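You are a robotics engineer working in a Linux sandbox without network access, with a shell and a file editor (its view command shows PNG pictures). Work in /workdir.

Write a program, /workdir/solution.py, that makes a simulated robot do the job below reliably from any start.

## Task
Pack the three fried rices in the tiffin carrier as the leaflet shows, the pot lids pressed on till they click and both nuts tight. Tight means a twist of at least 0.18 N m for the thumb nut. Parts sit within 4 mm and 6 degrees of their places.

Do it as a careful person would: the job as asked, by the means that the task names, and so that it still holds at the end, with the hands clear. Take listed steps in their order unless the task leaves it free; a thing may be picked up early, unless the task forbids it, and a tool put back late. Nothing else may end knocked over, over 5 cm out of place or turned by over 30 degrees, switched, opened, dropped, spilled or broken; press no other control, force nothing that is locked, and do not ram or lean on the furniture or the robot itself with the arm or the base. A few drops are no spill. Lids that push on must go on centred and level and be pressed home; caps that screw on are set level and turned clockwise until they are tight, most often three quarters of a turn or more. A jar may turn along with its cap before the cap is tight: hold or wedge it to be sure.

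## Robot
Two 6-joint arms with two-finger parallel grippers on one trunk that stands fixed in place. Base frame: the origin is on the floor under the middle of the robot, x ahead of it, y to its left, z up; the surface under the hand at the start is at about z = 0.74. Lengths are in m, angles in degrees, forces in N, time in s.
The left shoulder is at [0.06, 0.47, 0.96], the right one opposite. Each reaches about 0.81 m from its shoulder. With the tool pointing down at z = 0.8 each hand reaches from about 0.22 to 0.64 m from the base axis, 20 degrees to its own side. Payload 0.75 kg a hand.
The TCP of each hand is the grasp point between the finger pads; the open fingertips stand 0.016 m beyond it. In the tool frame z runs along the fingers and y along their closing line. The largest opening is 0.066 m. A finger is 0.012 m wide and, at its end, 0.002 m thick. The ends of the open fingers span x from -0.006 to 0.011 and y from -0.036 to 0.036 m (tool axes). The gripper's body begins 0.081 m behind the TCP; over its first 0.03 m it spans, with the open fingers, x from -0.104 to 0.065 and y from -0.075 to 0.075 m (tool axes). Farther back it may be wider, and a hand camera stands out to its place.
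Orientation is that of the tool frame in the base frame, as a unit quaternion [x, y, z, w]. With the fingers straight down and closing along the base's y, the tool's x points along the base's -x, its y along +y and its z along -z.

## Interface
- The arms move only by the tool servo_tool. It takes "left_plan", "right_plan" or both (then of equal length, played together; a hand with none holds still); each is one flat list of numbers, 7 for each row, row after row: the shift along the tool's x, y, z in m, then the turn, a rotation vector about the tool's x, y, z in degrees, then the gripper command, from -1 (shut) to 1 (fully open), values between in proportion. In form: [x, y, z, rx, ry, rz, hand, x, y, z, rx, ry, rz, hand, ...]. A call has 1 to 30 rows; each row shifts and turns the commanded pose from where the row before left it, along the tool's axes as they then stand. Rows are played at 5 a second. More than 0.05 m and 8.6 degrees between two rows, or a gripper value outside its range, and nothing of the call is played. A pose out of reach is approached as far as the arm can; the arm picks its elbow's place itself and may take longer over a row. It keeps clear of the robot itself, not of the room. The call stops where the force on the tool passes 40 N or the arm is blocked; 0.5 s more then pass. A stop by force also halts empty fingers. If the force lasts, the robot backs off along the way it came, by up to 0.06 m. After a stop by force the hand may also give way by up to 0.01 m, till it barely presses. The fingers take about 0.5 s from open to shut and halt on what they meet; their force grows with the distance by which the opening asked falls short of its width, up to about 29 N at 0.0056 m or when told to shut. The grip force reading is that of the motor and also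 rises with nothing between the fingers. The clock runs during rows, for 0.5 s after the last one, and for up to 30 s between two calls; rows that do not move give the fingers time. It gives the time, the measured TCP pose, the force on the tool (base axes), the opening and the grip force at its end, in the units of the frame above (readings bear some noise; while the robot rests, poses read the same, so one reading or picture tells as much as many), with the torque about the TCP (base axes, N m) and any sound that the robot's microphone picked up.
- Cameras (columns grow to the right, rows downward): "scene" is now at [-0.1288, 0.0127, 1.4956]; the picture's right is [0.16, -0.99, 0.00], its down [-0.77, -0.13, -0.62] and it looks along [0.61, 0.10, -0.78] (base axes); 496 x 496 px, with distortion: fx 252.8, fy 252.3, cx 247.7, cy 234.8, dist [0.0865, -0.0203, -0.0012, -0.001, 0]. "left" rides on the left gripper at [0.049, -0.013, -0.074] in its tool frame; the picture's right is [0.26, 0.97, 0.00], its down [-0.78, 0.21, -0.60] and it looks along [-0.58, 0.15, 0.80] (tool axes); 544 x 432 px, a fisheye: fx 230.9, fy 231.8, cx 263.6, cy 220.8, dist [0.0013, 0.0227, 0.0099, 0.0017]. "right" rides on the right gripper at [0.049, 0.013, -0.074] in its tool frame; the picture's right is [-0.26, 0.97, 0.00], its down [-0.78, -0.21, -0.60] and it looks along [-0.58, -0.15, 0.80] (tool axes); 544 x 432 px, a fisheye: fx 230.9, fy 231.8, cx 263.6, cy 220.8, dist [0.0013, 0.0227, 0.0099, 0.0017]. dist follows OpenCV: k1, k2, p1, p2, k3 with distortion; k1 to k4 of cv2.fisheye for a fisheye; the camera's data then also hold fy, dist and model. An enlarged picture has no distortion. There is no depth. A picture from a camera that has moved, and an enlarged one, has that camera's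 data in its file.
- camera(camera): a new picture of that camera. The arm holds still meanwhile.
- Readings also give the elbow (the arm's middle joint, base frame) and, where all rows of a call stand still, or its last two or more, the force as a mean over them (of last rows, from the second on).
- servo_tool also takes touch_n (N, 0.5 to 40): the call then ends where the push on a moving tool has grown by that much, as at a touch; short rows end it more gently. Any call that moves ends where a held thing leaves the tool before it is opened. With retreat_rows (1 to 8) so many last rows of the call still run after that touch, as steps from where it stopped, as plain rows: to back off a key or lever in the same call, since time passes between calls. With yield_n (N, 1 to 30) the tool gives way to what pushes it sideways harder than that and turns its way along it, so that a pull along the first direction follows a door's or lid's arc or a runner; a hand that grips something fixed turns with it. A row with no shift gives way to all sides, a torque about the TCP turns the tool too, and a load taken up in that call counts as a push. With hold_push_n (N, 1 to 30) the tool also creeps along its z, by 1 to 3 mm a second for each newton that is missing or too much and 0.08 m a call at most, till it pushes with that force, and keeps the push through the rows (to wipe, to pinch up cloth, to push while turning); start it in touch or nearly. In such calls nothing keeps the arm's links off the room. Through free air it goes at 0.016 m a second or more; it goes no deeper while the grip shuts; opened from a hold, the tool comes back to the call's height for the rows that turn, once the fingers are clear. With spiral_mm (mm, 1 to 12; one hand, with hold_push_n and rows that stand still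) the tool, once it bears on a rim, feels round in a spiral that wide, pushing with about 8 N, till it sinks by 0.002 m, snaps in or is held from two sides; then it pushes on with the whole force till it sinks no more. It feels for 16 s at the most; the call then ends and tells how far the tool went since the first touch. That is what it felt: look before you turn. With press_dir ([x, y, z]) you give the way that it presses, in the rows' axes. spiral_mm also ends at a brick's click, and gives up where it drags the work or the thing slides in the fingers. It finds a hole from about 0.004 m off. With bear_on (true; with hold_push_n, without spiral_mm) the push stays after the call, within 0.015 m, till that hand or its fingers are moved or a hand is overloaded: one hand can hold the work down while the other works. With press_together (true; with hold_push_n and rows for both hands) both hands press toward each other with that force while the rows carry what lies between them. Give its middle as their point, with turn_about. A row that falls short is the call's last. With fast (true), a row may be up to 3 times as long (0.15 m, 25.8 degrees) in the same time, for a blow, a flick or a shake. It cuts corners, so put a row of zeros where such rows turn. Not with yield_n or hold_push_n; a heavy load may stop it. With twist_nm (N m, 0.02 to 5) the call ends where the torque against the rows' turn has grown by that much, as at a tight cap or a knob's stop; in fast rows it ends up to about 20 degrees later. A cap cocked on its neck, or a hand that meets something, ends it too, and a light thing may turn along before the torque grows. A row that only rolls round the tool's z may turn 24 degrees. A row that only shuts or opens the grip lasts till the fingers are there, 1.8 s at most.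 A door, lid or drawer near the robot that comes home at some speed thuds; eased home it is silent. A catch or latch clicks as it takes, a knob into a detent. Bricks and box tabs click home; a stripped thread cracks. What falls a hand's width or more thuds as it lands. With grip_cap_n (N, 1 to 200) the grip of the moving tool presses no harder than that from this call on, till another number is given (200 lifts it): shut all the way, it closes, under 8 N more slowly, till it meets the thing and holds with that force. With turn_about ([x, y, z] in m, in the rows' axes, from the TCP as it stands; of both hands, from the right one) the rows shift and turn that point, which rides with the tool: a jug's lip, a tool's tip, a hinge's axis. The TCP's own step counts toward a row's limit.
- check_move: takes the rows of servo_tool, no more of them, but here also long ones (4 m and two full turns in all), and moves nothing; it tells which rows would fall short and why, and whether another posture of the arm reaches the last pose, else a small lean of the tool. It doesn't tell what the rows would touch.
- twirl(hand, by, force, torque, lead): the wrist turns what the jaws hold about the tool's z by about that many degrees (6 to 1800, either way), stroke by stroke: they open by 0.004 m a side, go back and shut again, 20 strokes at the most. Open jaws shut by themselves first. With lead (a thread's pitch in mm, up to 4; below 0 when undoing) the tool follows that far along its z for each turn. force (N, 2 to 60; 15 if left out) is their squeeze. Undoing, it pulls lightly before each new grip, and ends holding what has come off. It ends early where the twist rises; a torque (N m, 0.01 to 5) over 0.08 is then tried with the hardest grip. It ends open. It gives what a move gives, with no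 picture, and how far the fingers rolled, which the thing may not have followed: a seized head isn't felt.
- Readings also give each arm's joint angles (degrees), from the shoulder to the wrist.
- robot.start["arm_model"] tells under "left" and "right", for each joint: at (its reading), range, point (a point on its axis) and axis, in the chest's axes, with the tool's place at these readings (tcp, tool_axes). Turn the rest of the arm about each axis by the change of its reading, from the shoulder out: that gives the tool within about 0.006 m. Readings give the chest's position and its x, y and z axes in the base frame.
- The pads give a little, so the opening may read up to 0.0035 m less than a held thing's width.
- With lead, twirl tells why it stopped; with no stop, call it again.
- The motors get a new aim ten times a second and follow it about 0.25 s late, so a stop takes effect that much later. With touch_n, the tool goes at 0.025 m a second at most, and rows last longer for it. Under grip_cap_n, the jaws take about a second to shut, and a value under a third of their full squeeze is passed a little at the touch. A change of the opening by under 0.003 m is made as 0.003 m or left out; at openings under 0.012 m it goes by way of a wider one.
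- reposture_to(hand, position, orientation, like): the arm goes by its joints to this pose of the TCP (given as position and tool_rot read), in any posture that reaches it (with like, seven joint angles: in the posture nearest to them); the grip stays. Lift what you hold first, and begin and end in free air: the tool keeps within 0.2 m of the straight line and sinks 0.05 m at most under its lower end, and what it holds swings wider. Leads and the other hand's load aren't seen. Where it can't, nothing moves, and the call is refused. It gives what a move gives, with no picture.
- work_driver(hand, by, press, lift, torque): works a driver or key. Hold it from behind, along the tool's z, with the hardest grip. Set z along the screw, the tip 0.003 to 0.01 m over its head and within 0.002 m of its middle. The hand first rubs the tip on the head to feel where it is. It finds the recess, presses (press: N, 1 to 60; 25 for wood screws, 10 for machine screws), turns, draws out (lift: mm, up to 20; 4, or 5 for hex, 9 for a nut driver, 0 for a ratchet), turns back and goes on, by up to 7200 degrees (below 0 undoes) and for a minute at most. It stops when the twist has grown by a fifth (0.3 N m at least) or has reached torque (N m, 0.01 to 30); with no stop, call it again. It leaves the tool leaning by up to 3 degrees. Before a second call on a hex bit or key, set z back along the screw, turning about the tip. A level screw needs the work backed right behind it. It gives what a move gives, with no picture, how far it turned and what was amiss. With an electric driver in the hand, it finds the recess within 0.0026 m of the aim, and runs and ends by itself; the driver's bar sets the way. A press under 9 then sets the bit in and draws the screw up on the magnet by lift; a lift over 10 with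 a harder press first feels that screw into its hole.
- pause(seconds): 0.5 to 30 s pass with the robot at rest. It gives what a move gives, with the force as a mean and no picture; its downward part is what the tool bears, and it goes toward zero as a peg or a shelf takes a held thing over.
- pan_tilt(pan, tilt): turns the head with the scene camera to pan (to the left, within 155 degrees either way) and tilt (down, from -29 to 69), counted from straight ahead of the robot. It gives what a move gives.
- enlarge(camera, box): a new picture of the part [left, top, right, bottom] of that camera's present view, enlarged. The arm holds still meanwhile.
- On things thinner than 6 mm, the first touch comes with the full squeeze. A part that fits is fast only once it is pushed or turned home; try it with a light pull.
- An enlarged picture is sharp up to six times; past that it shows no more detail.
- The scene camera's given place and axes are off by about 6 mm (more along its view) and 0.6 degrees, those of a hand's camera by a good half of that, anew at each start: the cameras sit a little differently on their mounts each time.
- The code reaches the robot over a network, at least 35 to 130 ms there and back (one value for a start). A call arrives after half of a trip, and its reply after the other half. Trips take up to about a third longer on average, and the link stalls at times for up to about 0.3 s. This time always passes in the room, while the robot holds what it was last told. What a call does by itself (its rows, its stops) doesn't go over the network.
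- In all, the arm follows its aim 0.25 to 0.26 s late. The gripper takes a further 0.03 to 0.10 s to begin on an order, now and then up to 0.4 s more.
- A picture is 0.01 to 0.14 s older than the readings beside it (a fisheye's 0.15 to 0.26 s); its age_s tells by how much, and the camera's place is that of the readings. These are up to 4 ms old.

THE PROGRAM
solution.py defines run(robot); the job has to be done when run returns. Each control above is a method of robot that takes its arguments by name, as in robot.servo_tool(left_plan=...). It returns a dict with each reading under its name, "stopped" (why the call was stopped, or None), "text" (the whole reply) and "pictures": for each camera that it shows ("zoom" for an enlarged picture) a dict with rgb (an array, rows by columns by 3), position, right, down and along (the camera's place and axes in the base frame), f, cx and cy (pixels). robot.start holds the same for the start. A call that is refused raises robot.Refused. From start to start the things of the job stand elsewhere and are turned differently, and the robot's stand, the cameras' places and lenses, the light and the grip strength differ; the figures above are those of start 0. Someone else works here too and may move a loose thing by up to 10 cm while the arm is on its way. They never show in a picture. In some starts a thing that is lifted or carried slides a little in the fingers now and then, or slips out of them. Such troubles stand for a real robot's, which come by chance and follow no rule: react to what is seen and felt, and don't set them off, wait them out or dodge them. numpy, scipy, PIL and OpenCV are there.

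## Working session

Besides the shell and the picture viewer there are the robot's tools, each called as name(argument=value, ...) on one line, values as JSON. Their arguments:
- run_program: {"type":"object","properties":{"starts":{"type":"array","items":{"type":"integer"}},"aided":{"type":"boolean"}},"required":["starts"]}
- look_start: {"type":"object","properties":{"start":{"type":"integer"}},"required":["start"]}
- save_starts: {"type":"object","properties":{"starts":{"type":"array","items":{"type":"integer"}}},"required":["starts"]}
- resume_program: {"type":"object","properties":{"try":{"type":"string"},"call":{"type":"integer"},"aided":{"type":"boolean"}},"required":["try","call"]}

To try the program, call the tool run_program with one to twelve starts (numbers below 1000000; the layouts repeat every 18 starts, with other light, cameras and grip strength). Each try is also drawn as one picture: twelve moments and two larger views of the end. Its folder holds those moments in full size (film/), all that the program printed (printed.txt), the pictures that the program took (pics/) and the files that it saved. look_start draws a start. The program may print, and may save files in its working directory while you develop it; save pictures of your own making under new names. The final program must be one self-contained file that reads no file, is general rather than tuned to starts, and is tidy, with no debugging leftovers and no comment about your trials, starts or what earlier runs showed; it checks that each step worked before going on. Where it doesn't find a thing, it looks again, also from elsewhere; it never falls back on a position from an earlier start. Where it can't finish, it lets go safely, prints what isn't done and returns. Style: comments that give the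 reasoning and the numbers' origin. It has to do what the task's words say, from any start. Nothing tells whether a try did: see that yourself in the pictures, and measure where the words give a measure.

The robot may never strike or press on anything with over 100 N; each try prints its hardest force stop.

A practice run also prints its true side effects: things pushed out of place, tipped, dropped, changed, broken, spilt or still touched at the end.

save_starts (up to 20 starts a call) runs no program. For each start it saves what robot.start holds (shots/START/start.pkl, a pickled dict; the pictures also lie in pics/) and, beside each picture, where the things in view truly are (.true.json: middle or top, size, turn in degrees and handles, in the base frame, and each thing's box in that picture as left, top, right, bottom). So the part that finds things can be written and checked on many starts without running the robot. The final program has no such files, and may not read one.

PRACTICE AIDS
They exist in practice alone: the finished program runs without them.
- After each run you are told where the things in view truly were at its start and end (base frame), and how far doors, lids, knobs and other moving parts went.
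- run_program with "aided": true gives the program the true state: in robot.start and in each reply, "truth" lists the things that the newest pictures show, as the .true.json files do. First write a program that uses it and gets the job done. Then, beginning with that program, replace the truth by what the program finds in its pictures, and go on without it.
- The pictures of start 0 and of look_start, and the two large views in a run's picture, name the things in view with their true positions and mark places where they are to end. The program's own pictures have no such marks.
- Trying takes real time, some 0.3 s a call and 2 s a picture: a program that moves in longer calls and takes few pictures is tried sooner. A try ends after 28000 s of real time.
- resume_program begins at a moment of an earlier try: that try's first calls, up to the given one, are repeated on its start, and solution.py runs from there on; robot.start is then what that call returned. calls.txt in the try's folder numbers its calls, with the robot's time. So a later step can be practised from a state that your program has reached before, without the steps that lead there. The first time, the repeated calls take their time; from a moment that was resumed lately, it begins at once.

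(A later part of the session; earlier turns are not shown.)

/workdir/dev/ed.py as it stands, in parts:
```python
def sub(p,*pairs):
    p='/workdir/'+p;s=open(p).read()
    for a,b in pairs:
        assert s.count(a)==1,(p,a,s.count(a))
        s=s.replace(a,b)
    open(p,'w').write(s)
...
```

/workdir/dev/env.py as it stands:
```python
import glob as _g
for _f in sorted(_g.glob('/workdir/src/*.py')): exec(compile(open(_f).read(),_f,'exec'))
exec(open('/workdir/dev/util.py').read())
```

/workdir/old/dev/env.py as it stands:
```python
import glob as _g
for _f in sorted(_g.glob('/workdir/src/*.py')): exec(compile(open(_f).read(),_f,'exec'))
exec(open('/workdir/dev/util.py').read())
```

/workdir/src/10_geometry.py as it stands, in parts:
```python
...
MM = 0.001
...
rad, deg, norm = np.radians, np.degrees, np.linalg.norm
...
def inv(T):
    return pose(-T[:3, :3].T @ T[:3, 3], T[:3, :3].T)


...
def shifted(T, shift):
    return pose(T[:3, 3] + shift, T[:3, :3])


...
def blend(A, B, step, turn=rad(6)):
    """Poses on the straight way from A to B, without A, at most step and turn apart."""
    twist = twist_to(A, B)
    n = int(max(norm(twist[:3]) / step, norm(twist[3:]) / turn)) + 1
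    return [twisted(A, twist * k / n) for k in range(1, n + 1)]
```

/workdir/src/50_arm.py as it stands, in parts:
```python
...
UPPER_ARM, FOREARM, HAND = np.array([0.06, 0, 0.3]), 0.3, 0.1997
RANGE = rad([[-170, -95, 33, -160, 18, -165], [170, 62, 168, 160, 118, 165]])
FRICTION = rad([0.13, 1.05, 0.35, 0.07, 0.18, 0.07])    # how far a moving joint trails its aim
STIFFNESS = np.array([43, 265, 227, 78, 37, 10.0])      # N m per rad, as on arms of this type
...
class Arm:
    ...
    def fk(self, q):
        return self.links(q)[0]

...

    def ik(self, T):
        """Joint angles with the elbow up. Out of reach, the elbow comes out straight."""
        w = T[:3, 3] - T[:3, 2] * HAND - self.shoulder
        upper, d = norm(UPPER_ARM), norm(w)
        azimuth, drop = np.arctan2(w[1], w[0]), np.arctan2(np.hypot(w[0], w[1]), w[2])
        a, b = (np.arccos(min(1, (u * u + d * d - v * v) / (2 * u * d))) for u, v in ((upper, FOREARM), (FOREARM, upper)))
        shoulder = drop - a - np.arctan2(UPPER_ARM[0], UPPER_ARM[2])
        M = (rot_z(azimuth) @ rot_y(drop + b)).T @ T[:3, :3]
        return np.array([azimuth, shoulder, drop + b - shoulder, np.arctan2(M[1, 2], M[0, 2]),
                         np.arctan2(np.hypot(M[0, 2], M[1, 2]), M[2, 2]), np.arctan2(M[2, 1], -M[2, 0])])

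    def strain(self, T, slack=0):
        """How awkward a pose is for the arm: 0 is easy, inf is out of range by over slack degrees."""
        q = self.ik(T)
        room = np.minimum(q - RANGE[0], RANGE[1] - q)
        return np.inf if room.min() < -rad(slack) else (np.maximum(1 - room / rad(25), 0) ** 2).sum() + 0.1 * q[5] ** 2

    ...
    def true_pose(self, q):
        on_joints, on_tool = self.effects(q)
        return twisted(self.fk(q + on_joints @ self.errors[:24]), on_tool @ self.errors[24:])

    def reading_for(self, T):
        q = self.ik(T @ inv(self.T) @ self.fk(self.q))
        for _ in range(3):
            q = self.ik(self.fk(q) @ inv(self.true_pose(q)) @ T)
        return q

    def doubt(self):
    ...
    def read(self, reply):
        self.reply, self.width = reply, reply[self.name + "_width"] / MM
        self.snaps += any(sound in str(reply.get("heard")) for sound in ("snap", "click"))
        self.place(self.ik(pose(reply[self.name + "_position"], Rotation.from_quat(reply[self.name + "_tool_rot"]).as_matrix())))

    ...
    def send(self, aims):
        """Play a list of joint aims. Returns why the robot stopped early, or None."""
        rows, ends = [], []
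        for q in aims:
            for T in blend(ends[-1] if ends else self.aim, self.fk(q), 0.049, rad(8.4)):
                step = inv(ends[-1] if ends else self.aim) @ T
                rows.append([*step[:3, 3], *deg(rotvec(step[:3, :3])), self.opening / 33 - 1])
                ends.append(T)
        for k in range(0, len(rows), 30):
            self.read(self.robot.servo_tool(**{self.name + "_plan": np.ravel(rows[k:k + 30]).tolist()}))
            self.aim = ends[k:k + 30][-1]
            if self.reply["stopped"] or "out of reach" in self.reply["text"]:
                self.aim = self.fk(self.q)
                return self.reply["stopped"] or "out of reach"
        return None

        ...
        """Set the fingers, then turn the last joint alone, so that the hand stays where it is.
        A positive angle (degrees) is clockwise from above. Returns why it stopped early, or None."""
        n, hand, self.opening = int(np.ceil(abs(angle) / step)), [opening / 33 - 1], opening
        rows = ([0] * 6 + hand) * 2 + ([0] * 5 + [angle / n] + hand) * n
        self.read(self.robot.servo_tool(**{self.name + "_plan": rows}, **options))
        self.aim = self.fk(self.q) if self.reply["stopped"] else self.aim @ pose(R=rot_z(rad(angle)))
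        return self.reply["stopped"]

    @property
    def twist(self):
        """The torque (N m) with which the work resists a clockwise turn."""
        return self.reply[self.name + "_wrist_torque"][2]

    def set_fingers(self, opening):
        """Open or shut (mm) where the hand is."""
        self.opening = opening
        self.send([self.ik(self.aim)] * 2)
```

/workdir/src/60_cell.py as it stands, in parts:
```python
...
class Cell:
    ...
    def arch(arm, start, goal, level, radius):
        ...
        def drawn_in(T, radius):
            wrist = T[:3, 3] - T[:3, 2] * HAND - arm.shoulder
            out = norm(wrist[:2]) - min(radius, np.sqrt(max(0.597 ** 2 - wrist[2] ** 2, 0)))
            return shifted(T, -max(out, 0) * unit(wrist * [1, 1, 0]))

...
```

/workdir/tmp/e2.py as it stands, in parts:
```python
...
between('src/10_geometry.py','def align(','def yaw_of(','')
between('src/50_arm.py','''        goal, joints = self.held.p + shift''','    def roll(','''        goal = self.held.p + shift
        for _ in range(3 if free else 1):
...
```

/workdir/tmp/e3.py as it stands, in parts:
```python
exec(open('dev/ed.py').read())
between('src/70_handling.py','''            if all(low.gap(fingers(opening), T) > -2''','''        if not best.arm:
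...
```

```bash
cd /workdir; sed -n 251,500p src/80_job.py; cat dev/h.py
```

```text
        seat = inv(self.frame.T) @ pot.T @ at(0, 0, 28.2)
        cap = self.part("cap", cost=lambda t: norm(t.p[:2] - pot.p[:2]) + 0.1 * tilt_of(t.T))

        def clicked():
            return sum(arm.snaps for arm in self.arms) > self.snaps

        if self.sits(cap, seat, 2):
            _, arm, grasp = self.plan(cap, cap.T, cap.T, 0) or (0, None, None)
            if arm is None:
                raise Trouble("the pot lid cannot be reached")
            self.travel(arm, raised(cap.T @ grasp, 0.025), 0)
        else:
            arm = self.fetch(cap, seat, 24 * MM)
            seat = self.bring(arm, seat, 24 * MM)
            self.seat_it(arm, seat, [6.5], beyond=0)
            arm.set_fingers(0)
        self.check_seated(arm, cap, raised(seat, MM))
        # The shut fingertips press on its middle, harder each time, till it is heard to snap.
        R = arm.T[:3, :3]
        press = pose(apply(cap.T, [0, 0, cap.shape.high[2] + 4.5 * MM * norm(R[:2, 2])]) - R @ TIPS, R)
        arm.settle(raised(press, 6 * MM), 1.2 * MM)
        for force in (6, 12, 18, 24, 28):
            if clicked() or arm.line(raised(press, -4 * MM), 0.004, free=False, force=-force * UP):
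                break
        arm.line(raised(press, 0.025))
        self.check_seated(arm, cap, seat)
        if not clicked():
            raise Trouble("the pot lid did not click")
        self.packed(cap, seat)

    # ---- the thumb nuts
    def pack_nut(self, side):
        arm, seat = self.arms[side < 0], at(0, side * ROD, NUT_SEAT)
        nut = self.part("nut", cost=lambda t: norm(t.p[:2] - arm.shoulder[:2]))
        if not self.sits(nut, seat, 9):
            self.start_nut(self.fetch(nut, seat, 32 * MM, list(grasps("nut", [0])), [arm]), seat)
        self.travel(arm, raised(self.over_rod(seat), 0.025), NUT_OPEN)
        self.screw_down(arm, nut, seat)
        self.packed(nut, seat)

    def start_nut(self, arm, seat):
        """Lower a nut on its rod, whose tip stands 13 mm over the seat, till it meets the thread at 8 mm.

        The tip has about 1 mm of play in the nut's collar, and a miss tips the nut over between the fingers. The
        hand's own camera cannot judge so finely along its line of sight, so the other hand looks across that line."""
        nut = arm.held
        seat = seat @ pose(R=rot_z(yaw_of(self.over_rod(seat, 45 * np.sign(seat[1, 3])) @ arm.grip @ inv(self.frame.T @ seat))))

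        def tool(height):
            return self.frame.T @ raised(seat, height * MM) @ inv(arm.grip)

        def measure():
            fit = self.sight(arm, self.frame, loose=(1.5, 1), least=0.25, close=[(nut.p, 0.03)], helper=helper)
            if fit.support[nut] < 0.25 or tilt_of(-tool(0)) > rad(25):
                raise Trouble("the nut has slipped in the fingers")
            return (nut.p - (self.frame.T @ seat)[:3, 3]) / MM

        def centre(goal):
            for _ in range(7):
                miss = goal - measure()
                if tilt_of(nut.T) > rad(2.5) or norm(miss[:2]) > 3:
                    arm.settle(tool(21), 0.8 * MM, [arm.grip[:3, 3], -0.05 * UP])
                elif norm(miss[:2]) > 0.4 or abs(miss[2]) > 1.8:
                    arm.nudge(miss * MM)
                else:
                    break

        def sinks(depth, most):
            arm.nudge(UP * (tool(depth)[2, 3] - arm.T[2, 3]), free=False)
            off = measure()
            return off[2] < most and norm(off[:2]) < 2.5 and tilt_of(nut.T) < rad(10)

        self.travel(arm, tool(28))
        helper = self.watch(self.other(arm), apply(self.frame.T @ seat, UP * 15 * MM), [100, 110, 120, 132], [20, 27, 35])
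        for aside in [np.zeros(3)] * 2 + [0.9 * heading(a) for a in rad([0, 180, 90, 270])]:
            centre(aside + 16 * UP)
            if sinks(9.5, 12.3) and sinks(6, 10.5):
                return self.let_go(arm)
            arm.nudge(UP * (tool(20)[2, 3] - arm.T[2, 3]), free=False)
        raise Trouble("the nut does not go on its rod")

    def over_rod(self, seat, turn=45):
        """The tool pose with the wrist's axis over a rod and the fingertips 5 mm over the handle's bar.
        Within 45 degrees either way the fingers keep clear of the handle's post."""
        azimuth = yaw_of(self.frame.T) - np.sign(seat[1, 3]) * np.pi / 2 + rad(turn)
        return tool_at(apply(self.frame.T @ seat, UP * 5 * MM), azimuth) @ pose([TIPS[0] - MM, 0, 0])

    def screw_down(self, arm, nut, seat):
        """Run the nut down in quarter turns and tighten it. It has up to 8 mm to go, at 1 mm a turn."""
        height = np.clip((nut.p[2] - (self.frame.T @ seat)[2, 3]) / MM, 0, 8)

        def measure():
            nut.T, nut.level = self.frame.T @ raised(seat, height * MM), False
            fit = self.look(arm, self.frame, nut, close=[(nut.middle, 0.035)], loose=(2, 1))
            if fit.support[nut] < 0.3 or not self.sits(nut, seat, 9):
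                raise Trouble("the nut is not seen on its rod", nut)
            return (nut.p[2] - (self.frame.T @ seat)[2, 3]) / MM

        def take_place():
            measure()
            arm.settle(self.over_rod(seat), 1.0 * MM, [TIPS * UP])

        for _ in range(12):
            take_place()
            for _ in range(5):
                stopped = arm.roll(90, NUT_LIGHT, twist_nm=0.12)
                if stopped:
                    arm.set_fingers(NUT_OPEN)
                    break
                arm.roll(-90, NUT_OPEN)
                height = max(height - 0.25, 0)
            if "torque" in str(stopped) or height == 0:
                take_place()
                tight = self.tighten(arm)
                arm.set_fingers(NUT_OPEN)
                if tight:
                    height = 0
                    if measure() > 3.5:
                        raise Trouble("the nut jams before it is down")
                    return arm.line(raised(arm.T, 0.035))
        raise Trouble("the nut does not get tight")

    @staticmethod
    def tighten(arm):
        """Turn on in small steps with the full grip. Returns False if the nut still runs freely.
        The torque reading holds some 0.05 N m of friction and 0.025 N m of noise, so 0.18 N m
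        are sure from one reading of 0.33, or from a run of readings that average 0.24."""
        arm.set_fingers(0)
        readings, turned = [], 0
        while turned < 80:
            step = 1.5 if max(readings[-2:], default=0) > 0.12 else 4
            arm.roll(step, 0)
            readings, turned = readings + [arm.twist], turned + step
            if readings[-1] >= 0.33 or len(readings) >= 10 and np.mean(readings[-10:]) >= 0.24:
                return True
            if turned > 40 and step == 4 and readings[-1] < 0.12:
                break
        return False

    # ---- the cutlery
    def stow(self, kind, y):
        """Stand a stick or the paddle in its hole in the holder, which is 66 mm deep. Where the
        hand cannot go so low beside the carrier, the thing slides the last 25 mm by itself."""
        seat, gate, arm = at(82, y, 4), 66, self.arms[bool(self.arms[1].held)]
        stops = {short: (raised(seat, short * MM), (gate + 18 - short) * MM) for short in (0, 25)}

        @lru_cache(None)
        def cost(thing, short):
            goal, rise = self.frame.T @ stops[short][0], stops[short][1]
            best = self.best_turn(arm, goal, rise) if arm.held else self.plan(thing, thing.T, goal, rise)
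            return best[0] + short / 25 if best else np.inf

        thing = arm.held or self.part(kind, cost=lambda t: min(cost(t, short) for short in stops))
        if not self.sits(thing, seat):
            if not arm.held:
                arm = self.fetch(thing, *stops[min(stops, key=partial(cost, thing))])
                cost.cache_clear()
            short = min(stops, key=partial(cost, thing))
            seat, hole = raised(self.bring(arm, *stops[short]), -short * MM), apply(self.frame.T, [0.082, y * MM, 0.07])
            self.bound, helper = (thing, seat, 4 * MM), self.watch(self.other(arm), hole, [45, 60, 80, 100], [42])
            self.seat_it(arm, seat, [gate], beyond=0, short=short, close=[(hole + UP * 0.01, 0.035)], helper=helper)
            thing.T = self.frame.T @ seat
            self.sight(arm, thing, loose=(5, 5), least=0.3, helper=helper)      # it leans a little in its hole
        self.carrier.append(thing)

    # ---- when a step goes wrong
    def free_hands(self, keep=CUTLERY):
        """Let go of what is clamped, set down what is carried, and get clear. Cutlery
        would not stand on the board, so it stays in the hand for the next try."""
        for arm in self.arms:
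            arm.forget(0.02)
            if arm.held:
                arm.set_fingers(0)
                if not self.grips(arm, arm.held):
                    self.lose(arm.held)
                    arm.held = None
                elif arm.held.kind not in keep:
                    self.put_back(arm)
            if not arm.held and arm.opening < arm.width - 1:
                arm.set_fingers(min(66, arm.width + 10))
            if arm.T[2, 3] < 0.98:
                arm.line(raised(arm.T, 0.035), free=False)

    def attempt(self, name, step):
        """Do a step. After trouble the hands are freed, the scene is surveyed anew and the step is taken up again."""
        self.fresh, self.bound, self.used, unseen = False, None, (), None
        for tries in range(7):
            try:
                if tries:
                    self.free_hands()
                    self.survey(unseen)
                    unseen = None
                step()
                return True
            except (Trouble, self.robot.Refused) as trouble:
                print(f"{name}: {trouble}")
                unseen = getattr(trouble, "unseen", None) or unseen
        return False

    def set_down_here(self, arm):
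        """The last resort: go straight down till something bears the load, and let go."""
        while arm.held and arm.held.cloud[:, 2].min() > BOARD_TOP - 9 * MM:
            T = raised(arm.T, -0.015)
            if arm.line(T, 0.005, free=False) or arm.T[2, 3] > T[2, 3] + 8 * MM:
                break
        if arm.held:
            self.let_go(arm)

    def withdraw(self, failed):
        """End with empty hands, clear of everything."""
        actions = [partial(self.free_hands, ())] * failed
        for action in actions + [partial(act, arm) for act in (self.set_down_here, self.park) for arm in self.arms]:
            try:
                action()
            except (Trouble, self.robot.Refused) as trouble:
                print(f"withdrawing: {trouble}")


def run(robot):
    job = Job(robot)
    steps = [("finding the parts", job.survey), ("bringing the frame within reach", job.bring_frame_near)]
    for colour in TIERS:
        steps += [(f"the {colour} tier", partial(job.pack_tier, colour)), (f"the {colour} pot", partial(job.pack_pot, colour)),
                  (f"the {colour} pot's lid", job.pack_cap)]
    steps += [("the carrier lid", job.pack_lid), ("the handle", job.pack_handle),
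              ("the left nut", partial(job.pack_nut, 1)), ("the right nut", partial(job.pack_nut, -1)),
              ("the first chopstick", partial(job.stow, "stick", 30)), ("the second chopstick", partial(job.stow, "stick", 8)),
              ("the paddle", partial(job.stow, "paddle", -26))]
    while steps and job.attempt(*steps[0]):
        steps.pop(0)
    job.withdraw(failed=bool(steps))
    print("Not done: " + ", ".join(name for name, _ in steps) if steps else "The carrier is packed.")
# ======== dev harness
import pickle,time,traceback,base64,os,sys
from PIL import Image
np.set_printoptions(precision=1,suppress=True,linewidth=170)
KIND={'tier':'tier','pot':'pot','pot lid':'cap','carrier lid':'lid','carrier handle':'handle','thumb nut':'nut','chopstick':'stick','paddle':'paddle'}
def truth_world(c,truth):
    th=[]
    for t in truth:
        k=KIND.get(t['name']) or KIND.get(t['name'].split()[-1])
        if k:
            T=pose([*t['centre'][:2],.749 if t['tilt']<3 else t['foot_top_z'][0]],rot_z(rad(t['yaw']+90) if k in('tier','handle') else 0))
            th.append(Thing(k,T,colour=t['name'].split()[0] if k in('tier','pot') else None));th[-1].tilt=t['tilt'];th[-1].level=t['tilt']<3 and k not in CUTLERY
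    lid=[t for t in th if t.kind=='lid'][0].p
    B=np.array([lid[0]+.1,lid[1]+.165,.749])
    for t in th:
        if t.tilt>3 and t.kind not in CUTLERY:
            d=t.p-B;out=unit([np.sign(d[0]),0,0] if abs(d[0])-.17>abs(d[1])-.41 else [0,np.sign(d[1]),0]);z=t.p[2];m=t.middle
            t.T=pose(t.p,rot(cross(UP,out)*rad(t.tilt))@t.T[:3,:3]);t.T[:2,3]+=(m-t.middle)[:2];t.T[2,3]+=z-t.cloud[:,2].min()
    c.things=th+[Thing('board',pose(B)),Thing('frame',pose(B+[.04,0,0]))];c.carrier=[c.things[-1]];c.set_board(c.things[-2]);c.missing=[]
LOG=[];NPIC=[0];T0=time.time();OUT=open('log.txt','w',buffering=1);ROBOT=[None];NOW=[0]
_print=print
def say(*a): _print(f'[{NOW[0]:.0f}]',*a,file=OUT)
LUT=(255*(np.arange(256)/255)**.75).astype(np.uint8)
def overlay(fit,name):
    ims=[]
    for v,o,uv,n,J in fit.linearise():
        im=cv2.resize(LUT[v.rgb],None,fx=1.3,fy=1.3,interpolation=cv2.INTER_CUBIC)
        for u in ((uv+.5)*1.3).astype(int):
            if 0<=u[1]<im.shape[0] and 0<=u[0]<im.shape[1]: im[u[1],u[0]]=(0,255,255)
        ims.append(im)
    if ims:
        h=max(i.shape[0] for i in ims);Image.fromarray(np.hstack([np.pad(i,((0,h-i.shape[0]),(0,0),(0,0))) for i in ims])).save(name,quality=90)
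def rel(A,B):
    D=inv(A)@B;return f"{D[:3,3]*1e3} {deg(rotvec(D[:3,:3]))}"
_look=Cell.look
def look(self,arm,*targets,**k):
    T1=arm.T;g1=arm.anchor;P=[t.T for t in targets];t0=time.process_time();fit=_look(self,arm,*targets,**k);NPIC[0]+=1
    overlay(fit,f'L{NPIC[0]:03d}.jpg');e=twist_to(T1,arm.T)
    s=f"L{NPIC[0]} {arm.name[0]} sc{fit.score:.2f} d{e[:3]*1e3}{deg(e[3:])}"
    for t,p in zip(targets,P): s+=f" | {t} {fit.support.get(t,0):.2f}/{fit.seen.get(t,0)} {(t.p-p[:3,3])*1e3} y{deg(wrap(yaw_of(t.T)-yaw_of(p))):.1f} t{deg(tilt_of(t.T)):.1f}"
    if arm.held: s+=f" | held {fit.support.get(arm.held,0):.2f}/{fit.seen.get(arm.held,0)} {rel(g1,arm.grip)}{'' if g1 is arm.anchor else ' SLID'} @{apply(inv(self.carrier[0].T),arm.held.p)*1e3} t{deg(tilt_of(arm.held.T)):.1f}"
    say(s)
    LOG.append(('look',arm.name,arm.q,arm.T,arm.held and arm.held.kind,arm.errors,arm.mount,arm.width,[(t.kind,t.colour,t.T,t is arm.held,fit.support.get(t),fit.seen.get(t)) for t in self.things],NPIC[0]))
    return fit
Cell.look=look
_drive=Arm.drive
def drive(self,qs,free=True,**k):
    r=_drive(self,qs,free,**k);e=twist_to(self.true_pose(qs[-1]),self.T)
    say(f"   m {self.name[0]} n{len(qs)} e{e[:3]*1e3}{deg(e[3:])} F{np.array(self.reply[self.name+'_contact_force'])} w{self.width:.1f}",'' if free else 'touch',r or '')
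    return r
Arm.drive=drive
_read=Arm.read
def read(self,reply):
    _read(self,reply);NOW[0]=reply['time']
    if reply.get('heard'): say('   SOUND',reply['heard'])
    if reply.get('stopped'): say('   STOPPED',reply['stopped'])
Arm.read=read
def traced(cls,*names):
    def wrapf(f,n):
        def g(self,*a,**k):
            say(n.upper(),*[x.name if isinstance(x,Arm) else (x[:3,3]*1e3 if isinstance(x,np.ndarray) and x.shape==(4,4) else x) for x in a if not callable(x) and not isinstance(x,(list,Plan))])
            if n=='grab': say('   q',deg(a[0].ik(a[1].T@a[2])).round(),'lean',deg(tilt_of(-a[2])).round())
            return f(self,*a,**k)
        return g
    for n in names: setattr(cls,n,wrapf(getattr(cls,n),n))
traced(Job,'grab','set_aside','drag','fetch','insert','lower','let_go','check_seated','put_down','watch','start_nut','screw_down')
traced(Job,'free_hands','put_back','lose','turn_up')
def scene_zoom(c,centre,r,name):
    v=View(c.robot.camera(camera='scene')['pictures']['scene']);z=c.close_up('scene',v,np.array(centre),r)
    if z is not None: Image.fromarray((255*(z.rgb/255.)**.7).astype(np.uint8)).save(name)
STOP=99;NSTEP=[0];NPANO=[0];TROUBLES=[]
def print(*a):
    say('PRINT',*a);TROUBLES.append(' '.join(map(str,a)))
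    if len(TROUBLES)>2 and len(set(TROUBLES[-3:]))==1 and (' no ' in TROUBLES[-1] or 'reach' in TROUBLES[-1].split(':')[-1]): raise KeyError('dev stop')
_pano=Survey.panorama
def panorama(self,*a):
    v=_pano(self,*a);NPANO[0]+=1;self.last_pano=v
    pickle.dump(dict(rgb=v.rgb.round().astype(np.uint8),f=v.f[0],cx=v.centre[0]+PIXEL_ORIGIN,cy=v.centre[1]+PIXEL_ORIGIN,**dict(zip(("right","down","along","position"),v.T[:3].T)),
        things=[(t.kind,t.colour,t.T,t.level,t in self.carrier) for t in self.things]),open(f'pano{NPANO[0]}.pkl','wb'))
    return v
Survey.panorama=panorama
_find=Finder.find
def find(self,thing,others,rests):
    r=_find(self,thing,others,rests)
    if r>0: say(f'   find {thing} {r:.2f} {thing.p*1e3} y{deg(yaw_of(thing.T)):.0f} t{deg(tilt_of(thing.T)):.0f}')
    return r
Finder.find=find
_survey=Survey.survey
def survey(self,*a):
    say('SURVEY',*a);t0=time.process_time()
    try: _survey(self,*a)
    finally:
        say(f'   cpu {time.process_time()-t0:.0f} missing',self.missing)
        if self.things and self.last_pano: f=Fit([self.last_pano],self.things,[]);f.pick(4);overlay(f,f'P{NPANO[0]}.jpg');self.last_pano=None
Survey.survey=survey
_attempt=Job.attempt
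def attempt(self,name,step):
    if NSTEP[0]>STOP: return True
    pickle.dump(LOG,open('log.pkl','wb'));say('STEP',NSTEP[0],name);NSTEP[0]+=1;ROBOT[0]=self
    return _attempt(self,name,step)
Job.attempt=attempt
_tighten=Job.tighten
def tighten(arm):
    tw=[];_roll=arm.roll
    def roll(*a,**k):
        r=_roll(*a,**k);tw.append(round(arm.twist,2));return r
    arm.roll=roll;r=_tighten(arm);del arm.roll;say('TIGHTEN',r,tw);return r
Job.tighten=staticmethod(tighten)
_run=run
def run(robot):
    try: _run(robot);scene_zoom(ROBOT[0],ROBOT[0].frame.p+.1*UP,.17,'end.jpg')
    except Exception: say(traceback.format_exc()[-1500:]);_print(traceback.format_exc()[-150:])
    pickle.dump(LOG,open('log.pkl','wb'));_print(len(TROUBLES)-1,'troubles;',TROUBLES[-1][:40] if TROUBLES else '','; real',round(time.time()-T0),'cpu',round(time.process_time()),'MB',__import__('resource').getrusage(0).ru_maxrss//1024)
```

```bash
cd /workdir; cat dev/n2.py; cat dev/n1.py; cat dev/t10.py; ls runs | tail -12; for d in runs/017_*; do echo $d $(tail -1 $d/printed.txt) $(wc -l < $d/calls.txt) $(ls $d/pics | wc -l); done; df -h /workdir | tail -1
```

```text
exec(open('/workdir/dev/env.py').read());np.set_printoptions(precision=1,suppress=True,linewidth=170)
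D=pickle.load(open('/workdir/tmp/nuts.pkl','rb'))
FLIP=pose(UP*19.5*MM,rot_x(np.pi))
def across(view,point,shift):
    along=unit(point-view.T[:3,3]);cov=np.zeros((6,6));cov[:3,:3]=(np.eye(3)-np.outer(along,along))*(shift*MM)**2;return cov
def estimate(d,show=None):
    th=[Thing(k,T,colour=c) for k,c,T,h in d['things']];nut=[t for t,x in zip(th,d['things']) if x[3]][0]
    frame=[t for t in th if t.kind=='frame'][0];carrier=[t for t in th if t is not nut and t.kind!='board' and norm(t.p[:2]-frame.p[:2])<.09]
    seat=frame.T@at(0,76 if d['side']=='left' else -76,174.8);views=[View(load_pic(d['files'][i]),T) for i,T in zip((1,3),d['T'])]
    T0=nut.T;old=(nut.p-seat[:3,3])/MM;rows=[];res=[]
    for k,view in enumerate(views):
        hand=Thing('hand',d['hand'],fingers(26));nut.T=T0
        ref=[frame] if k else [t for t in carrier if t.kind in('frame','handle')]
        f1=Fit([view],ref,[Freedom([view],seat[:3,3],across(view,seat[:3,3],1.5))],carrier+[nut,hand]).search(600).refine()
        if k: Fit([view],[nut,hand],[Freedom([nut,hand],nut.p,across(view,nut.p,3))],carrier).search(600).refine((3.0,))
        cov=across(view,nut.p,1.5);cov[3:,3:]=np.outer(hand.T[:3,1],hand.T[:3,1])*rad(4)**2+np.eye(3)*rad(.7)**2
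        f2=Fit([view],[nut],[Freedom([nut],nut.middle,cov)],carrier+[hand]).search(800).refine()
        along=unit(nut.p-view.T[:3,3]);side=unit(cross(along,UP));up=cross(side,along);off=(nut.p-seat[:3,3])/MM
        rows+=[(side,side@off,1),(up,up@off,1 if k else .15)];res+=[f1.score,f2.score,deg(tilt_of(nut.T))]
        if show is not None: show.append(draw(view,ref+[nut],carrier+[hand],1,3))
    A=np.array([r[0]*r[2] for r in rows]);b=np.array([r[1]*r[2] for r in rows])
    return old,np.linalg.lstsq(A,b,rcond=None)[0],res
if __name__=='__main__':
  for d in D:
    if d['touch']:
        o,e,r=estimate(d)
        if e[2]<14.5: print(d['st'],d['side'][0],d['n'],o,e,'own %.2f %.2f t%.0f help %.2f %.2f t%.0f'%tuple(r),'  <<' if e[2]<11.5 else '')
"""dataset of nut hovers"""
exec(open('/workdir/dev/replay.py').read());exec(open('/workdir/dev/fake.py').read().split("exec(open('/workdir/dev/env.py').read())")[1])
import re
out=[]
for st in (165,77,61,58,65,67,54,62):
    run=f'017_start{st}';L=looks(run);calls=[l.split() for l in open(f'runs/{run}/calls.txt') if l[0].isdigit()]
    quads=[int(c[0]) for i,c in enumerate(calls[:-3]) if [x[3] for x in calls[i:i+4]]==['camera','enlarge','camera','enlarge']]
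    pic=dict(zip([int(c[0]) for c in calls if c[3] in('camera','enlarge')],sorted(glob.glob(f'runs/{run}/pics/*.png'),key=lambda f:int(os.path.basename(f).split('_')[0]))[3:]))
    ns=[];on=False;touch=False
    for l in open(f'runs/{run}/log.txt'):
        b=l.split('] ',1)[-1]
        if b.startswith('START_NUT'): on=True
        if b.startswith(('PRINT','LET_GO')): on=False
        if b.startswith('   m '): touch='touch' in b
        m=re.match(r'L(\d+) ',b)
        if on and m: ns.append((int(m.group(1)),touch,float(l[1:l.index(']')])))
    tq={int(c[0]):float(c[1]) for c in calls};r=Fake(0);k=0
    for n,touch,t in ns:
        while k<len(quads) and (tq[quads[k]]<t-1 or L[n][1] not in pic[quads[k]] or L[n][1] in pic[quads[k]+2]): k+=1
        q0=quads[k];k+=1;l=L[n]
        if tq[q0]>t+9: print('late',n,t,tq[q0])
        fs=[pic[q0+i] for i in range(4)]
        other='left' if l[1]=='right' else 'right';assert other in fs[2],fs
        h=Arm(r,other);given=inv(h.fk(h.q))@View(r.start['pictures'][other]).T
        lo=[x for m,x in L.items() if m<n and x[1]==other][-1];h.errors=lo[5]
        v=View(load_pic(fs[2]));h.place(h.ik(v.T@inv(given)));v.T=h.T@lo[6]
        th,held=things_of(l);st_=[t for t in th if t is not held]
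        f=Fit([v],st_,[Freedom([v],v.T[:3,3],spread(4,1))],[Thing('hand',h.T,fingers(66)),Thing('hand',l[3],fingers(26))]).search().refine()
        out.append(dict(st=st,n=n,touch=touch,side=l[1],files=fs,T=[l[3]@l[6],v.T],hand=l[3],things=[(t.kind,t.colour,t.T,t is held) for t in th],score=f.score))
    print(st,len(ns),np.round([o['score'] for o in out if o['st']==st],2).min(),flush=True)
pickle.dump(out,open('tmp/nuts.pkl','wb'))
"""plan offline from the map of a run: t10.py run look"""
src=open('/workdir/dev/t5.py').read();exec(src[:src.index('for st in [int')]);_t=open('/workdir/dev/top.py').read();exec(_t[_t.index('def top'):_t.index('if __name__')])
OUTP=[]
def world_from(run,n=None):
    L={l[-1]:l for l in pickle.load(open(f'/workdir/runs/{run.replace("_","_start")}/log.pkl','rb')) if l[0]=='look'};l=L[n or max(L)]
    c=Job(Fake(0))
    for a in c.arms:c.park(a)
    c.things=[Thing(k,T,colour=col) for k,col,T,*_ in l[8]];c.missing=[]
    c.set_board([t for t in c.things if t.kind=='board'][0]);c.carrier=[t for t in c.things if t.kind=='frame']
    c.carrier+=[t for t in c.things if t.kind!='frame' and norm(t.p[:2]-c.frame.p[:2])<.09 and t.p[2]>.7515]
    for t in c.things: t.level=tilt_of(t.T)<rad(3)
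    return c
_fs=Handling.find_spot
def fs(s,t,*a,**k):
    t0=time.time();r=_fs(s,t,*a,**k);print(t,t.p[:2]*1e3,r and (r[0].arm.name,round(r[0].cost,1),r[1][:2,3]*1e3),f'{time.time()-t0:.0f}s',end='; ',flush=True);return r
Handling.find_spot=fs
_pc=Job.plan_clearing
def pc(s,g,*a):
    print('\n',g[:2,3]*1e3,*a,end=': ');return _pc(s,g,*a)
Job.plan_clearing=pc
if __name__=='__main__':
    c=world_from(sys.argv[1]);cv2.imwrite('/workdir/tmp/a.png',cv2.resize(top(c)[...,::-1],None,fx=1.5,fy=1.5));c.bring_frame_near()
014_start59
015_start43
017_start165
017_start54
017_start56
017_start58
017_start61
017_start62
017_start63
017_start65
017_start67
017_start77
runs/017_start165 3 troubles; the right nut: the right arm: out of rea ; real 4430 cpu 442 MB 239 639 480
runs/017_start54 8 troubles; Not done: the paddle ; real 6702 cpu 568 MB 236 1056 896
runs/017_start56 7 troubles; Not done: the red tier, the red pot, the ; real 2815 cpu 607 MB 241 281 288
runs/017_start58 0 troubles; The carrier is packed. ; real 5950 cpu 498 MB 238 850 634
runs/017_start61 8 troubles; Not done: the paddle ; real 7419 cpu 581 MB 241 1091 896
runs/017_start62 8 troubles; Not done: the right nut, the first chops ; real 7118 cpu 653 MB 231 1232 1210
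runs/017_start63 3 troubles; the left nut: no way to bring the nut to ; real 4412 cpu 768 MB 238 501 380
runs/017_start65 6 troubles; The carrier is packed. ; real 7797 cpu 693 MB 235 1216 1034
runs/017_start67 7 troubles; The carrier is packed. ; real 10153 cpu 1049 MB 231 1750 1680
runs/017_start77 7 troubles; Not done: the right nut, the first chops ; real 6347 cpu 853 MB 238 883 780
/dev/vda        252G  6.8G   75G   9% /
```

```bash
cd /workdir; cat dev/lg.sh; for s in 165 65; do grep -n -B7 -m1 "out of reach" runs/017_start$s/log.txt | cut -c1-200; done; grep -h -A1 "CHECK_SEATED.*lid" runs/017_*/log.txt | grep "| lid" | cut -c1-140; grep -n "find lid" runs/017_start65/log.txt
```

```text
#!/bin/bash
# lg.sh run_start step [m]
f=/workdir/runs/$(echo $1 | sed 's/_/_start/')/log.txt
awk -v s="$2" '/STEP /{on=($3==s)} on' $f | { if [ -z "$3" ]; then grep -v '    m [lr] '; else cat; fi; } | sed -e 's/  */ /g' -e 's/\[ /[/g' -e 's/ \]/]/g' | cut -c1-${W:-200}
574-[1293]    find nut 0.54 [ 588.8 -337.1  752.8] y179 t88
575-[1293]    find nut 0.57 [ 566.9 -336.3  753.9] y-1 t94
576-[1293]    cpu 76 missing []
577-[1293] FETCH nut [  0.  -76.  174.8] 0.032
578-[1293] TURN_UP nut
579-[1293] GRAB right nut [-10.6  -2.5  15.9] [ 0.3 -0.3  0.9]
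580-[1293]    q [ 7. 65. 41. 19. 89. -9.] lean 76.0
581:[1317] PRINT the right nut: the right arm: out of reach
801-[1814]    m r n1 e[-0.3  0.5 -7.2][-0.1  0.3  0.4] F[ 1.7  0.7 -0.6] w5.6  
802-[1815]    m r n1 e[-0.4  0.3 -9.1][-0.3  0.9 -0. ] F[ 6.5  3.7 -0.5] w5.6  
803-[1817]    m r n1 e[-0.4 -0.   1. ][ 0.3 -0.4  0.4] F[ 1.1  1.6 -2.7] w5.6  
804-[1817] L190 r sc0.65 d[-1.2  0.7  3.7][ 0.3 -0.6  0.2] | frame 0.67/568 [ 0.2 -0.4 -0.1] y-0.1 t0.1 | held 0.77/347 [6.4 2.1 3.1] [-0.1  0.2 -1.4] @[77.8 31.  81.1] t0.6
805-[1821]    m r n1 e[-0.  -0.5  3.5][ 0.1 -0.3 -0. ] F[ 0.3  0.8 -2.2] w5.6  
806-[1822]    m r n1 e[-0.6  0.2  8.7][ 0.8 -0.7  0.2] F[-2.5 -2.7 -1.5] w5.6  
807-[1824]    m r n1 e[-0.8 -0.2  1.1][ 0.2 -0.4  0.5] F[ 1.8 -0.4 -1.2] w5.6  
808:[1825] PRINT the first chopstick: the right arm: out of reach
[736] L89 r sc0.72 d[-0.1 -0.1 -0.5][-0. -0.  0.] | lid 0.85/253 [ 0.7  0.3 -1. ] y-0.0 t0.3
[955] L109 r sc0.73 d[-0.2  0.4 -0.8][ 0.3 -0.3  0. ] | lid 0.85/254 [ 0.5 -0.5 -1.1] y0.0 t0.1
[760] L88 r sc0.76 d[-0.9 -0.3  0.3][ 0.2 -0.1  0.1] | lid 0.87/253 [-0.2  0.2 -0.3] y0.0 t0.1
[765] L94 r sc0.79 d[-0.6 -0.1 -0.5][ 0.1 -0.2  0.1] | lid 0.88/241 [ 1.4  0.1 -1. ] y0.0 t0.1
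[812] L100 l sc0.71 d[-0.1  0.1 -0.1][-0.1  0.1  0.1] | lid 0.85/244 [ 0.1 -0.3 -0.6] y-0.0 t0.1
[1200] L116 r sc0.76 d[-0.3 -0.3  0. ][ 0.2 -0.   0. ] | lid 0.86/222 [-1.4  0.9 -1.1] y0.0 t0.0
[817] L105 l sc0.74 d[-1.1  0.6 -0.3][-0.2 -0.2 -0. ] | lid 0.83/253 [ 0.3  0.2 -1.3] y-0.1 t0.1
[692] L90 r sc0.76 d[-0.4 -0.9 -1.2][ 0.1 -0.2  0.2] | lid 0.85/234 [ 0.5  0.2 -1.7] y0.0 t0.1
9:[13]    find lid 0.74 [401.2 -75.3 749. ] y0 t0
455:[840]    find lid 0.54 [407.5  18.7 891.1] y3 t3
```

```bash
cd /workdir; for k in tier pot cap handle; do echo $k $(grep -h -A1 "CHECK_SEATED.*$k" runs/017_*/log.txt | grep -o "$k [01]\.[0-9]*/" | grep -o "[01]\.[0-9]*" | sort | tr '\n' ' '); done; grep -h PRINT runs/017_*/log.txt | cut -d']' -f2- | sort | uniq -c | sort -rn | cut -c1-150
```

```text
tier 0.67 0.68 0.68 0.68 0.69 0.69 0.70 0.70 0.71 0.71 0.72 0.72 0.72 0.72 0.73 0.73 0.73 0.75 0.75 0.75 0.75 0.75 0.75 0.76 0.77 0.77 0.79
pot 0.60 0.66 0.67 0.68 0.69 0.69 0.69 0.69 0.70 0.70 0.70 0.72 0.72 0.73 0.73 0.73 0.73 0.73 0.73 0.73 0.74 0.74 0.75 0.76 0.78 0.78 0.79
cap 0.61 0.70 0.71 0.71 0.72 0.73 0.73 0.73 0.73 0.73 0.73 0.73 0.74 0.74 0.74 0.75 0.75 0.75 0.77 0.77 0.78 0.80 0.80 0.80 0.81 0.81 0.82 0.82 0.82 0.82 0.82 0.83 0.84 0.88 0.91 0.94 0.94 0.94 0.95 0.95 0.95 0.96 0.96 0.96 0.96 0.96 0.96 0.97 0.97 0.97 0.97 0.98 0.98 0.98
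handle 0.69 0.69 0.70 0.71 0.72 0.72 0.74 0.76 0.77
      6  PRINT the right nut: the carrier is not seen
      6  PRINT the paddle: the carrier is not seen
      4  PRINT the right nut: the nut is not seen on its rod
      4  PRINT the red tier: the red tier is not seen where it was
      3  PRINT the right nut: the right arm: out of reach
      3  PRINT the right nut: the nut is not seen where it was
      3  PRINT the right nut: the nut does not go on its rod
      3  PRINT the paddle: the paddle is held so that it cannot be put in its place
      3  PRINT the left nut: no way to bring the nut to its place
      3  PRINT The carrier is packed.
      2  PRINT the red tier: the red tier is not found
      2  PRINT the paddle: the paddle is not between the fingers
      2  PRINT the paddle: the paddle hangs on its way down
      2  PRINT bringing the frame within reach: the cap is not seen where it was
      2  PRINT Not done: the right nut, the first chopstick, the second chopstick, the paddle
      2  PRINT Not done: the paddle
      1  PRINT withdrawing: the paddle is not seen where it was
      1  PRINT the yellow tier: the right arm: stopped in row 5 (right hand): the held thing left the tool; the commanded pose is now the measured one
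      1  PRINT the right nut: the right arm: stopped in row 7 (right hand): the held thing left the tool; the commanded pose is now the measured one
      1  PRINT the right nut: the nut is not found
      1  PRINT the red tier: the left arm: stopped in row 6 (left hand): the held thing left the tool; the commanded pose is now the measured one
      1  PRINT the paddle: the right arm: stopped in row 8 (right hand): the held thing left the tool; the commanded pose is now the measured one
      1  PRINT the paddle: the right arm: stopped in row 4 (right hand): the arm was blocked; the commanded pose is now the measured one
      1  PRINT the paddle: the paddle is not seen where it was
      1  PRINT the paddle: the paddle does not go in
      1  PRINT the paddle: the left arm: out of reach
      1  PRINT the left nut: the nut is not seen where it was
      1  PRINT the left nut: the nut is not seen on its rod
      1  PRINT the left nut: the nut does not go on its rod
      1  PRINT the first chopstick: the stick hangs on its way down
      1  PRINT the first chopstick: the right arm: out of reach
      1  PRINT the carrier lid: the right arm: stopped in row 5 (right hand): the held thing left the tool; the commanded pose is now the measured one
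      1  PRINT Not done: the red tier, the red pot, the red pot's lid, the yellow tier, the yellow pot, the yellow pot's lid, the green tier, the gree
```

```bash
cd /workdir; cp -r src old/src_ctx10 2>/dev/null; cat dev/ed.py; python - <<'E'
exec(open('dev/ed.py').read())
sub('src/50_arm.py',
('''RANGE = rad([[-170, -95, 33, -160, 18, -165], [170, 62, 168, 160, 118, 165]])
''','''RANGE = rad([[-170, -95, 31, -160, 18, -165], [170, 62, 168, 160, 118, 165]])
FARTHEST, LOWEST = 0.6025, rad(68.5)    # no aim goes beyond: the wrist's distance from the shoulder, the shoulder's angle
'''),
('''    def ik(self, T):
        """Joint angles with the elbow up. Out of reach, the elbow comes out straight."""
        w = T[:3, 3] - T[:3, 2] * HAND - self.shoulder
        upper, d = norm(UPPER_ARM), norm(w)
''','''    def ik(self, T, reach=np.inf):
        """Joint angles with the elbow up. The wrist is drawn in to within reach of the shoulder."""
        w = T[:3, 3] - T[:3, 2] * HAND - self.shoulder
        upper, d = norm(UPPER_ARM), min(norm(w), reach)
'''),
('''        q = self.ik(T)
        room = np.minimum(q - RANGE[0], RANGE[1] - q)
''','''        q = self.ik(shifted(T, -self.errors[24:27]))    # near full stretch the shoulder's true seat counts
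        room = np.minimum(q - RANGE[0], RANGE[1] - q)
'''),
('''        q = self.ik(T @ inv(self.T) @ self.fk(self.q))
        for _ in range(3):
            q = self.ik(self.fk(q) @ inv(self.true_pose(q)) @ T)
        return q
''','''        q = self.ik(T @ inv(self.T) @ self.fk(self.q), FARTHEST)
        for _ in range(3):
            q = self.ik(self.fk(q) @ inv(self.true_pose(q)) @ T, FARTHEST)
        return q
'''),
('''        for q in aims:
            for T in blend(''','''        for q in aims:
            q = self.ik(self.fk(np.r_[q[0], min(q[1], LOWEST), q[2:]]), FARTHEST + MM)
            for T in blend('''))
E
grep -n "RANGE\|\.ik(" src/*.py
```

```text
def sub(p,*pairs):
    p='/workdir/'+p;s=open(p).read()
    for a,b in pairs:
        assert s.count(a)==1,(p,a,s.count(a))
        s=s.replace(a,b)
    open(p,'w').write(s)
def between(p,a,b,new):
    p='/workdir/'+p;s=open(p).read();i=s.index(a);j=s.index(b,i) if b else len(s);open(p,'w').write(s[:i]+new+s[j:])
src/50_arm.py:5:RANGE = rad([[-170, -95, 31, -160, 18, -165], [170, 62, 168, 160, 118, 165]])
src/50_arm.py:76:        q = self.ik(shifted(T, -self.errors[24:27]))    # near full stretch the shoulder's true seat counts
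src/50_arm.py:77:        room = np.minimum(q - RANGE[0], RANGE[1] - q)
src/50_arm.py:99:        q = self.ik(T @ inv(self.T) @ self.fk(self.q), FARTHEST)
src/50_arm.py:101:            q = self.ik(self.fk(q) @ inv(self.true_pose(q)) @ T, FARTHEST)
src/50_arm.py:139:        self.place(self.ik(pose(reply[self.name + "_position"], Rotation.from_quat(reply[self.name + "_tool_rot"]).as_matrix())))
src/50_arm.py:146:            q = self.ik(self.fk(np.r_[q[0], min(q[1], LOWEST), q[2:]]), FARTHEST + MM)
src/50_arm.py:236:        self.send([self.ik(self.aim)] * 2)
src/60_cell.py:37:        elbow, wrist = arm.links(arm.ik(T))[1][2:4]
src/60_cell.py:212:        change, turn = arm.ik(B) - arm.ik(A), B[:3, :3] @ A[:3, :3].T
src/60_cell.py:250:            qs = np.array([arm.ik(T) for T in path])
src/60_cell.py:251:            within = (qs[1:] > RANGE[0] - rad(6)).all() and (qs[1:] < RANGE[1] + rad(6)).all()
```

```bash
cd /workdir; python - <<'E'
exec(open('dev/ed.py').read())
sub('src/50_arm.py',
('''    def strain(self, T, slack=0):''','''    @property
    def seat(self):
        """Where the shoulder truly is in the map. Near full stretch some millimetres count."""
        return self.shoulder + self.errors[24:27]

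    def posture(self, T):
        """The joint angles for a true pose, near enough for planning."""
        return self.ik(shifted(T, self.shoulder - self.seat))

    def strain(self, T, slack=0):'''),
('''        q = self.ik(shifted(T, -self.errors[24:27]))    # near full stretch the shoulder's true seat counts
''','''        q = self.posture(T)
'''))
sub('src/60_cell.py',
("wrist = T[:3, 3] - T[:3, 2] * HAND - arm.shoulder\n","wrist = T[:3, 3] - T[:3, 2] * HAND - arm.seat\n"),
("np.sqrt(max(0.597 ** 2","np.sqrt(max(0.598 ** 2"),
("arm.ik(B) - arm.ik(A)","arm.posture(B) - arm.posture(A)"),
("qs = np.array([arm.ik(T) for T in path])","qs = np.array([arm.posture(T) for T in path])"))
E
W=200 dev/lg.sh 017_63 13 | head -20; grep -n "nut" runs/017_start63/log.txt | head -20 | cut -c1-160; cat dev/t5.py; cat dev/fake.py
```

```text
[1239] STEP 13 the left nut
[1239] FETCH nut [0. 76. 174.8] 0.032
[1239] PRINT the left nut: no way to bring the nut to its place
[1239] FREE_HANDS
[1239] SURVEY None
[1285] L123 l sc0.68 d[1.1 -0.3 0.2][-0. 0.2 -0.]
[1318] L124 r sc0.78 d[0.2 0.2 0.8][-0. -0. -0.2]
[1318] find nut 0.11 [657.9 313.3 754.9] y-4 t47
[1340] L125 r sc0.67 d[-0.5 0.3 -0.][0.1 -0.1 0.1]
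[1374] L126 l sc0.77 d[-0.6 -1.3 0.1][0. -0.2 -0.1]
[1400] L127 r sc0.67 d[-0.6 -0.7 0.5][-0.3 -0.2 0.]
[1423] L128 r sc0.70 d[0.8 -0.1 0.1][0.2 0.2 0.1]
[1446] L129 l sc0.69 d[0.3 -0.6 0.1][0.1 -0.1 0.2]
[1462] L130 l sc0.94 d[-0.4 0.8 -0.6][-0.1 0.1 -0.2]
[1462] cpu 144 missing [nut]
[1462] FETCH nut [0. 76. 174.8] 0.032
[1462] PRINT the left nut: no way to bring the nut to its place
[1462] FREE_HANDS
[1479] SURVEY None
[1513] L131 l sc0.68 d[0.8 0.7 0.3][0.1 0.2 0.1]
20:[12]    find nut 0.82 [ 416.1 -380.4  740.3] y-4 t2
35:[98]    find nut 0.23 [283.5 501.1 743.9] y179 t35
39:[122]    find nut 0.12 [303.1   9.  740. ] y-2 t0
45:[164]    find nut 0.45 [302.8 380.2 753.6] y26 t93
46:[164]    find nut 0.18 [299.1 381.3 753.5] y29 t92
50:[187]    find nut 0.12 [550.2 400.2 749. ] y1 t0
54:[209]    find nut 0.25 [564.8 155.9 753.9] y53 t43
55:[209]    find nut 0.19 [569.8 169.5 749. ] y-1 t0
59:[233]    find nut 0.21 [ 737.1 -355.6  753. ] y49 t90
60:[233]    cpu 134 missing [nut]
103:[358]    find nut 0.13 [309.7  26.6 752.9] y-136 t89
107:[384]    find nut 0.04 [ 505.5 -224.1  762.1] y117 t91
110:[413]    find nut 0.03 [358.2 170.2 762.5] y-69 t92
114:[443]    find nut 0.15 [ 231.5 -106.8  753.4] y51 t92
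118:[482]    find nut 0.38 [ 339.5 -415.8  746.5] y116 t50
122:[520]    cpu 157 missing [nut]
526:[1239] STEP 13 the left nut
527:[1239] FETCH nut [  0.   76.  174.8] 0.032
528:[1239] PRINT the left nut: no way to bring the nut to its place
537:[1318]    find nut 0.11 [657.9 313.3 754.9] y-4 t47
exec(open('/workdir/dev/fake.py').read())
np.set_printoptions(precision=0,suppress=True,linewidth=170)
from collections import defaultdict
class F1:
    support=defaultdict(lambda:1);seen={};share=staticmethod(lambda *a:1)
Cell.look=lambda s,*a,**k:F1
Cell.close_up=lambda *a:None
Cell.find_mount=staticmethod(lambda arm,v:setattr(arm,'mount',inv(arm.fk(arm.q))@v.T))
_grab=Handling.grab;V='-v' in sys.argv
def grab(s,arm,t,g,*a):
    arm.want=HOLDS[t.kind].width;OUTP.append(f"{t.kind[:3]}{arm.name[0].upper()}{deg(tilt_of(-g)):.0f}");_grab(s,arm,t,g,*a)
Handling.grab=grab
_read=Arm.read
def read(s,r):
    _read(s,r);s.snaps+=1
    if s.opening==0: s.width=getattr(s,'want',0)
Arm.read=read
Job.check_seated=lambda s,arm,t,seat,**k:setattr(t,'T',s.frame.T@seat)
Job.screw_down=lambda s,arm,t,seat:(arm.line(s.over_rod(seat)),arm.line(raised(arm.T,.035)))
def _sv(s):
    for t in s.missing: t.T=pose([*t.p[:2],.749]);t.level=True;s.things.append(t)
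    s.missing=[]
Job.survey=_sv
_drag=Job.drag
def drag(s,g): OUTP.append(f"S{g[:2,3]*1e3}");_drag(s,g)
Job.drag=drag
_watch=Job.watch
def watch(s,*a):
    r=_watch(s,*a)
    if r is None: OUTP.append('!nowatch')
    return r
Job.watch=watch
for st in [int(a) for a in sys.argv[1:] if a!='-v']:
    r=Fake(st);t0=time.time();c=Job(r);OUTP=[]
    for a in c.arms:c.park(a)
    truth_world(c,r.start['truth'])
    steps=[(c.bring_frame_near,)]
    for k,col in enumerate(('red','yellow','green')): steps+=[(c.pack_tier,col),(c.pack_pot,col),(c.pack_cap,)]
    steps+=[(c.pack_lid,),(c.pack_handle,)]+[(c.pack_nut,1),(c.pack_nut,-1)][:len(c.loose('nut'))]+[(c.stow,'stick',30),(c.stow,'stick',8),(c.stow,'paddle',-26)]
    for f,*a in steps:
        c.bound=None;c.used=()
        try:f(*a)
        except (Trouble,IndexError) as e:
            OUTP.append(f"!!{f.__name__}:{e}!!")
            if V: import traceback;traceback.print_exc()
            for arm in c.arms:
                if arm.held: arm.held.T=pose([2,2,2]);c.carrier.append(arm.held);arm.held=None
                arm.line(raised(arm.T,.05))
    print(st,f'{time.time()-t0:.0f}s t{r.t:.0f}',*OUTP,flush=True)
"""offline stand-in for planning tests: no pictures, perfect arm"""
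exec(open('/workdir/dev/env.py').read())
class Fake:
    class Refused(Exception):pass
    def __init__(s,st):
        s.start=pickle.load(open(f'/workdir/shots/{st}/start.pkl','rb'));s.r=dict(s.start);s.t=0
        s.start['truth']=json.load(open(glob.glob(f'/workdir/shots/{st}/pics/*scene.true.json')[0]))['things']
        for f in glob.glob(f'/workdir/shots/{st}/pics/*.true.json'):
            s.start['truth']+=[t for t in json.load(open(f))['things'] if not any(t['centre']==u['centre'] for u in s.start['truth'])]
        if st%18==3: s.start['truth'].append(dict(name='thumb nut',centre=[.587,-.35,.75],tilt=50,yaw=0,foot_top_z=[.74,.76]))
        s.T={h:pose(s.r[h+'_position'],Rotation.from_quat(s.r[h+'_tool_rot']).as_matrix()) for h in('left','right')}
    def servo_tool(s,**k):
        for h in s.T:
            if h+'_plan' in k:
                rows=np.reshape(k[h+'_plan'],(-1,7));s.t+=.2*len(rows)+.5
                for r in rows:
                    assert norm(r[:3])<=.05 and norm(r[3:6])<=8.6,r
                    s.T[h]=s.T[h]@pose(r[:3],rot(rad(r[3:6])))
                s.r[h+'_position']=s.T[h][:3,3];s.r[h+'_tool_rot']=Rotation.from_matrix(s.T[h][:3,:3]).as_quat();s.r[h+'_width']=(r[6]+1)*.033
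        s.r['time']=s.t;s.r['stopped']=None;s.r['text']='';return dict(s.r)
_h=open('/workdir/dev/h.py').read();exec(_h[_h.index('KIND='):_h.index('LOG=[]')]);exec(_h[_h.index('def scene_zoom'):_h.index('def scene_zoom')])
```

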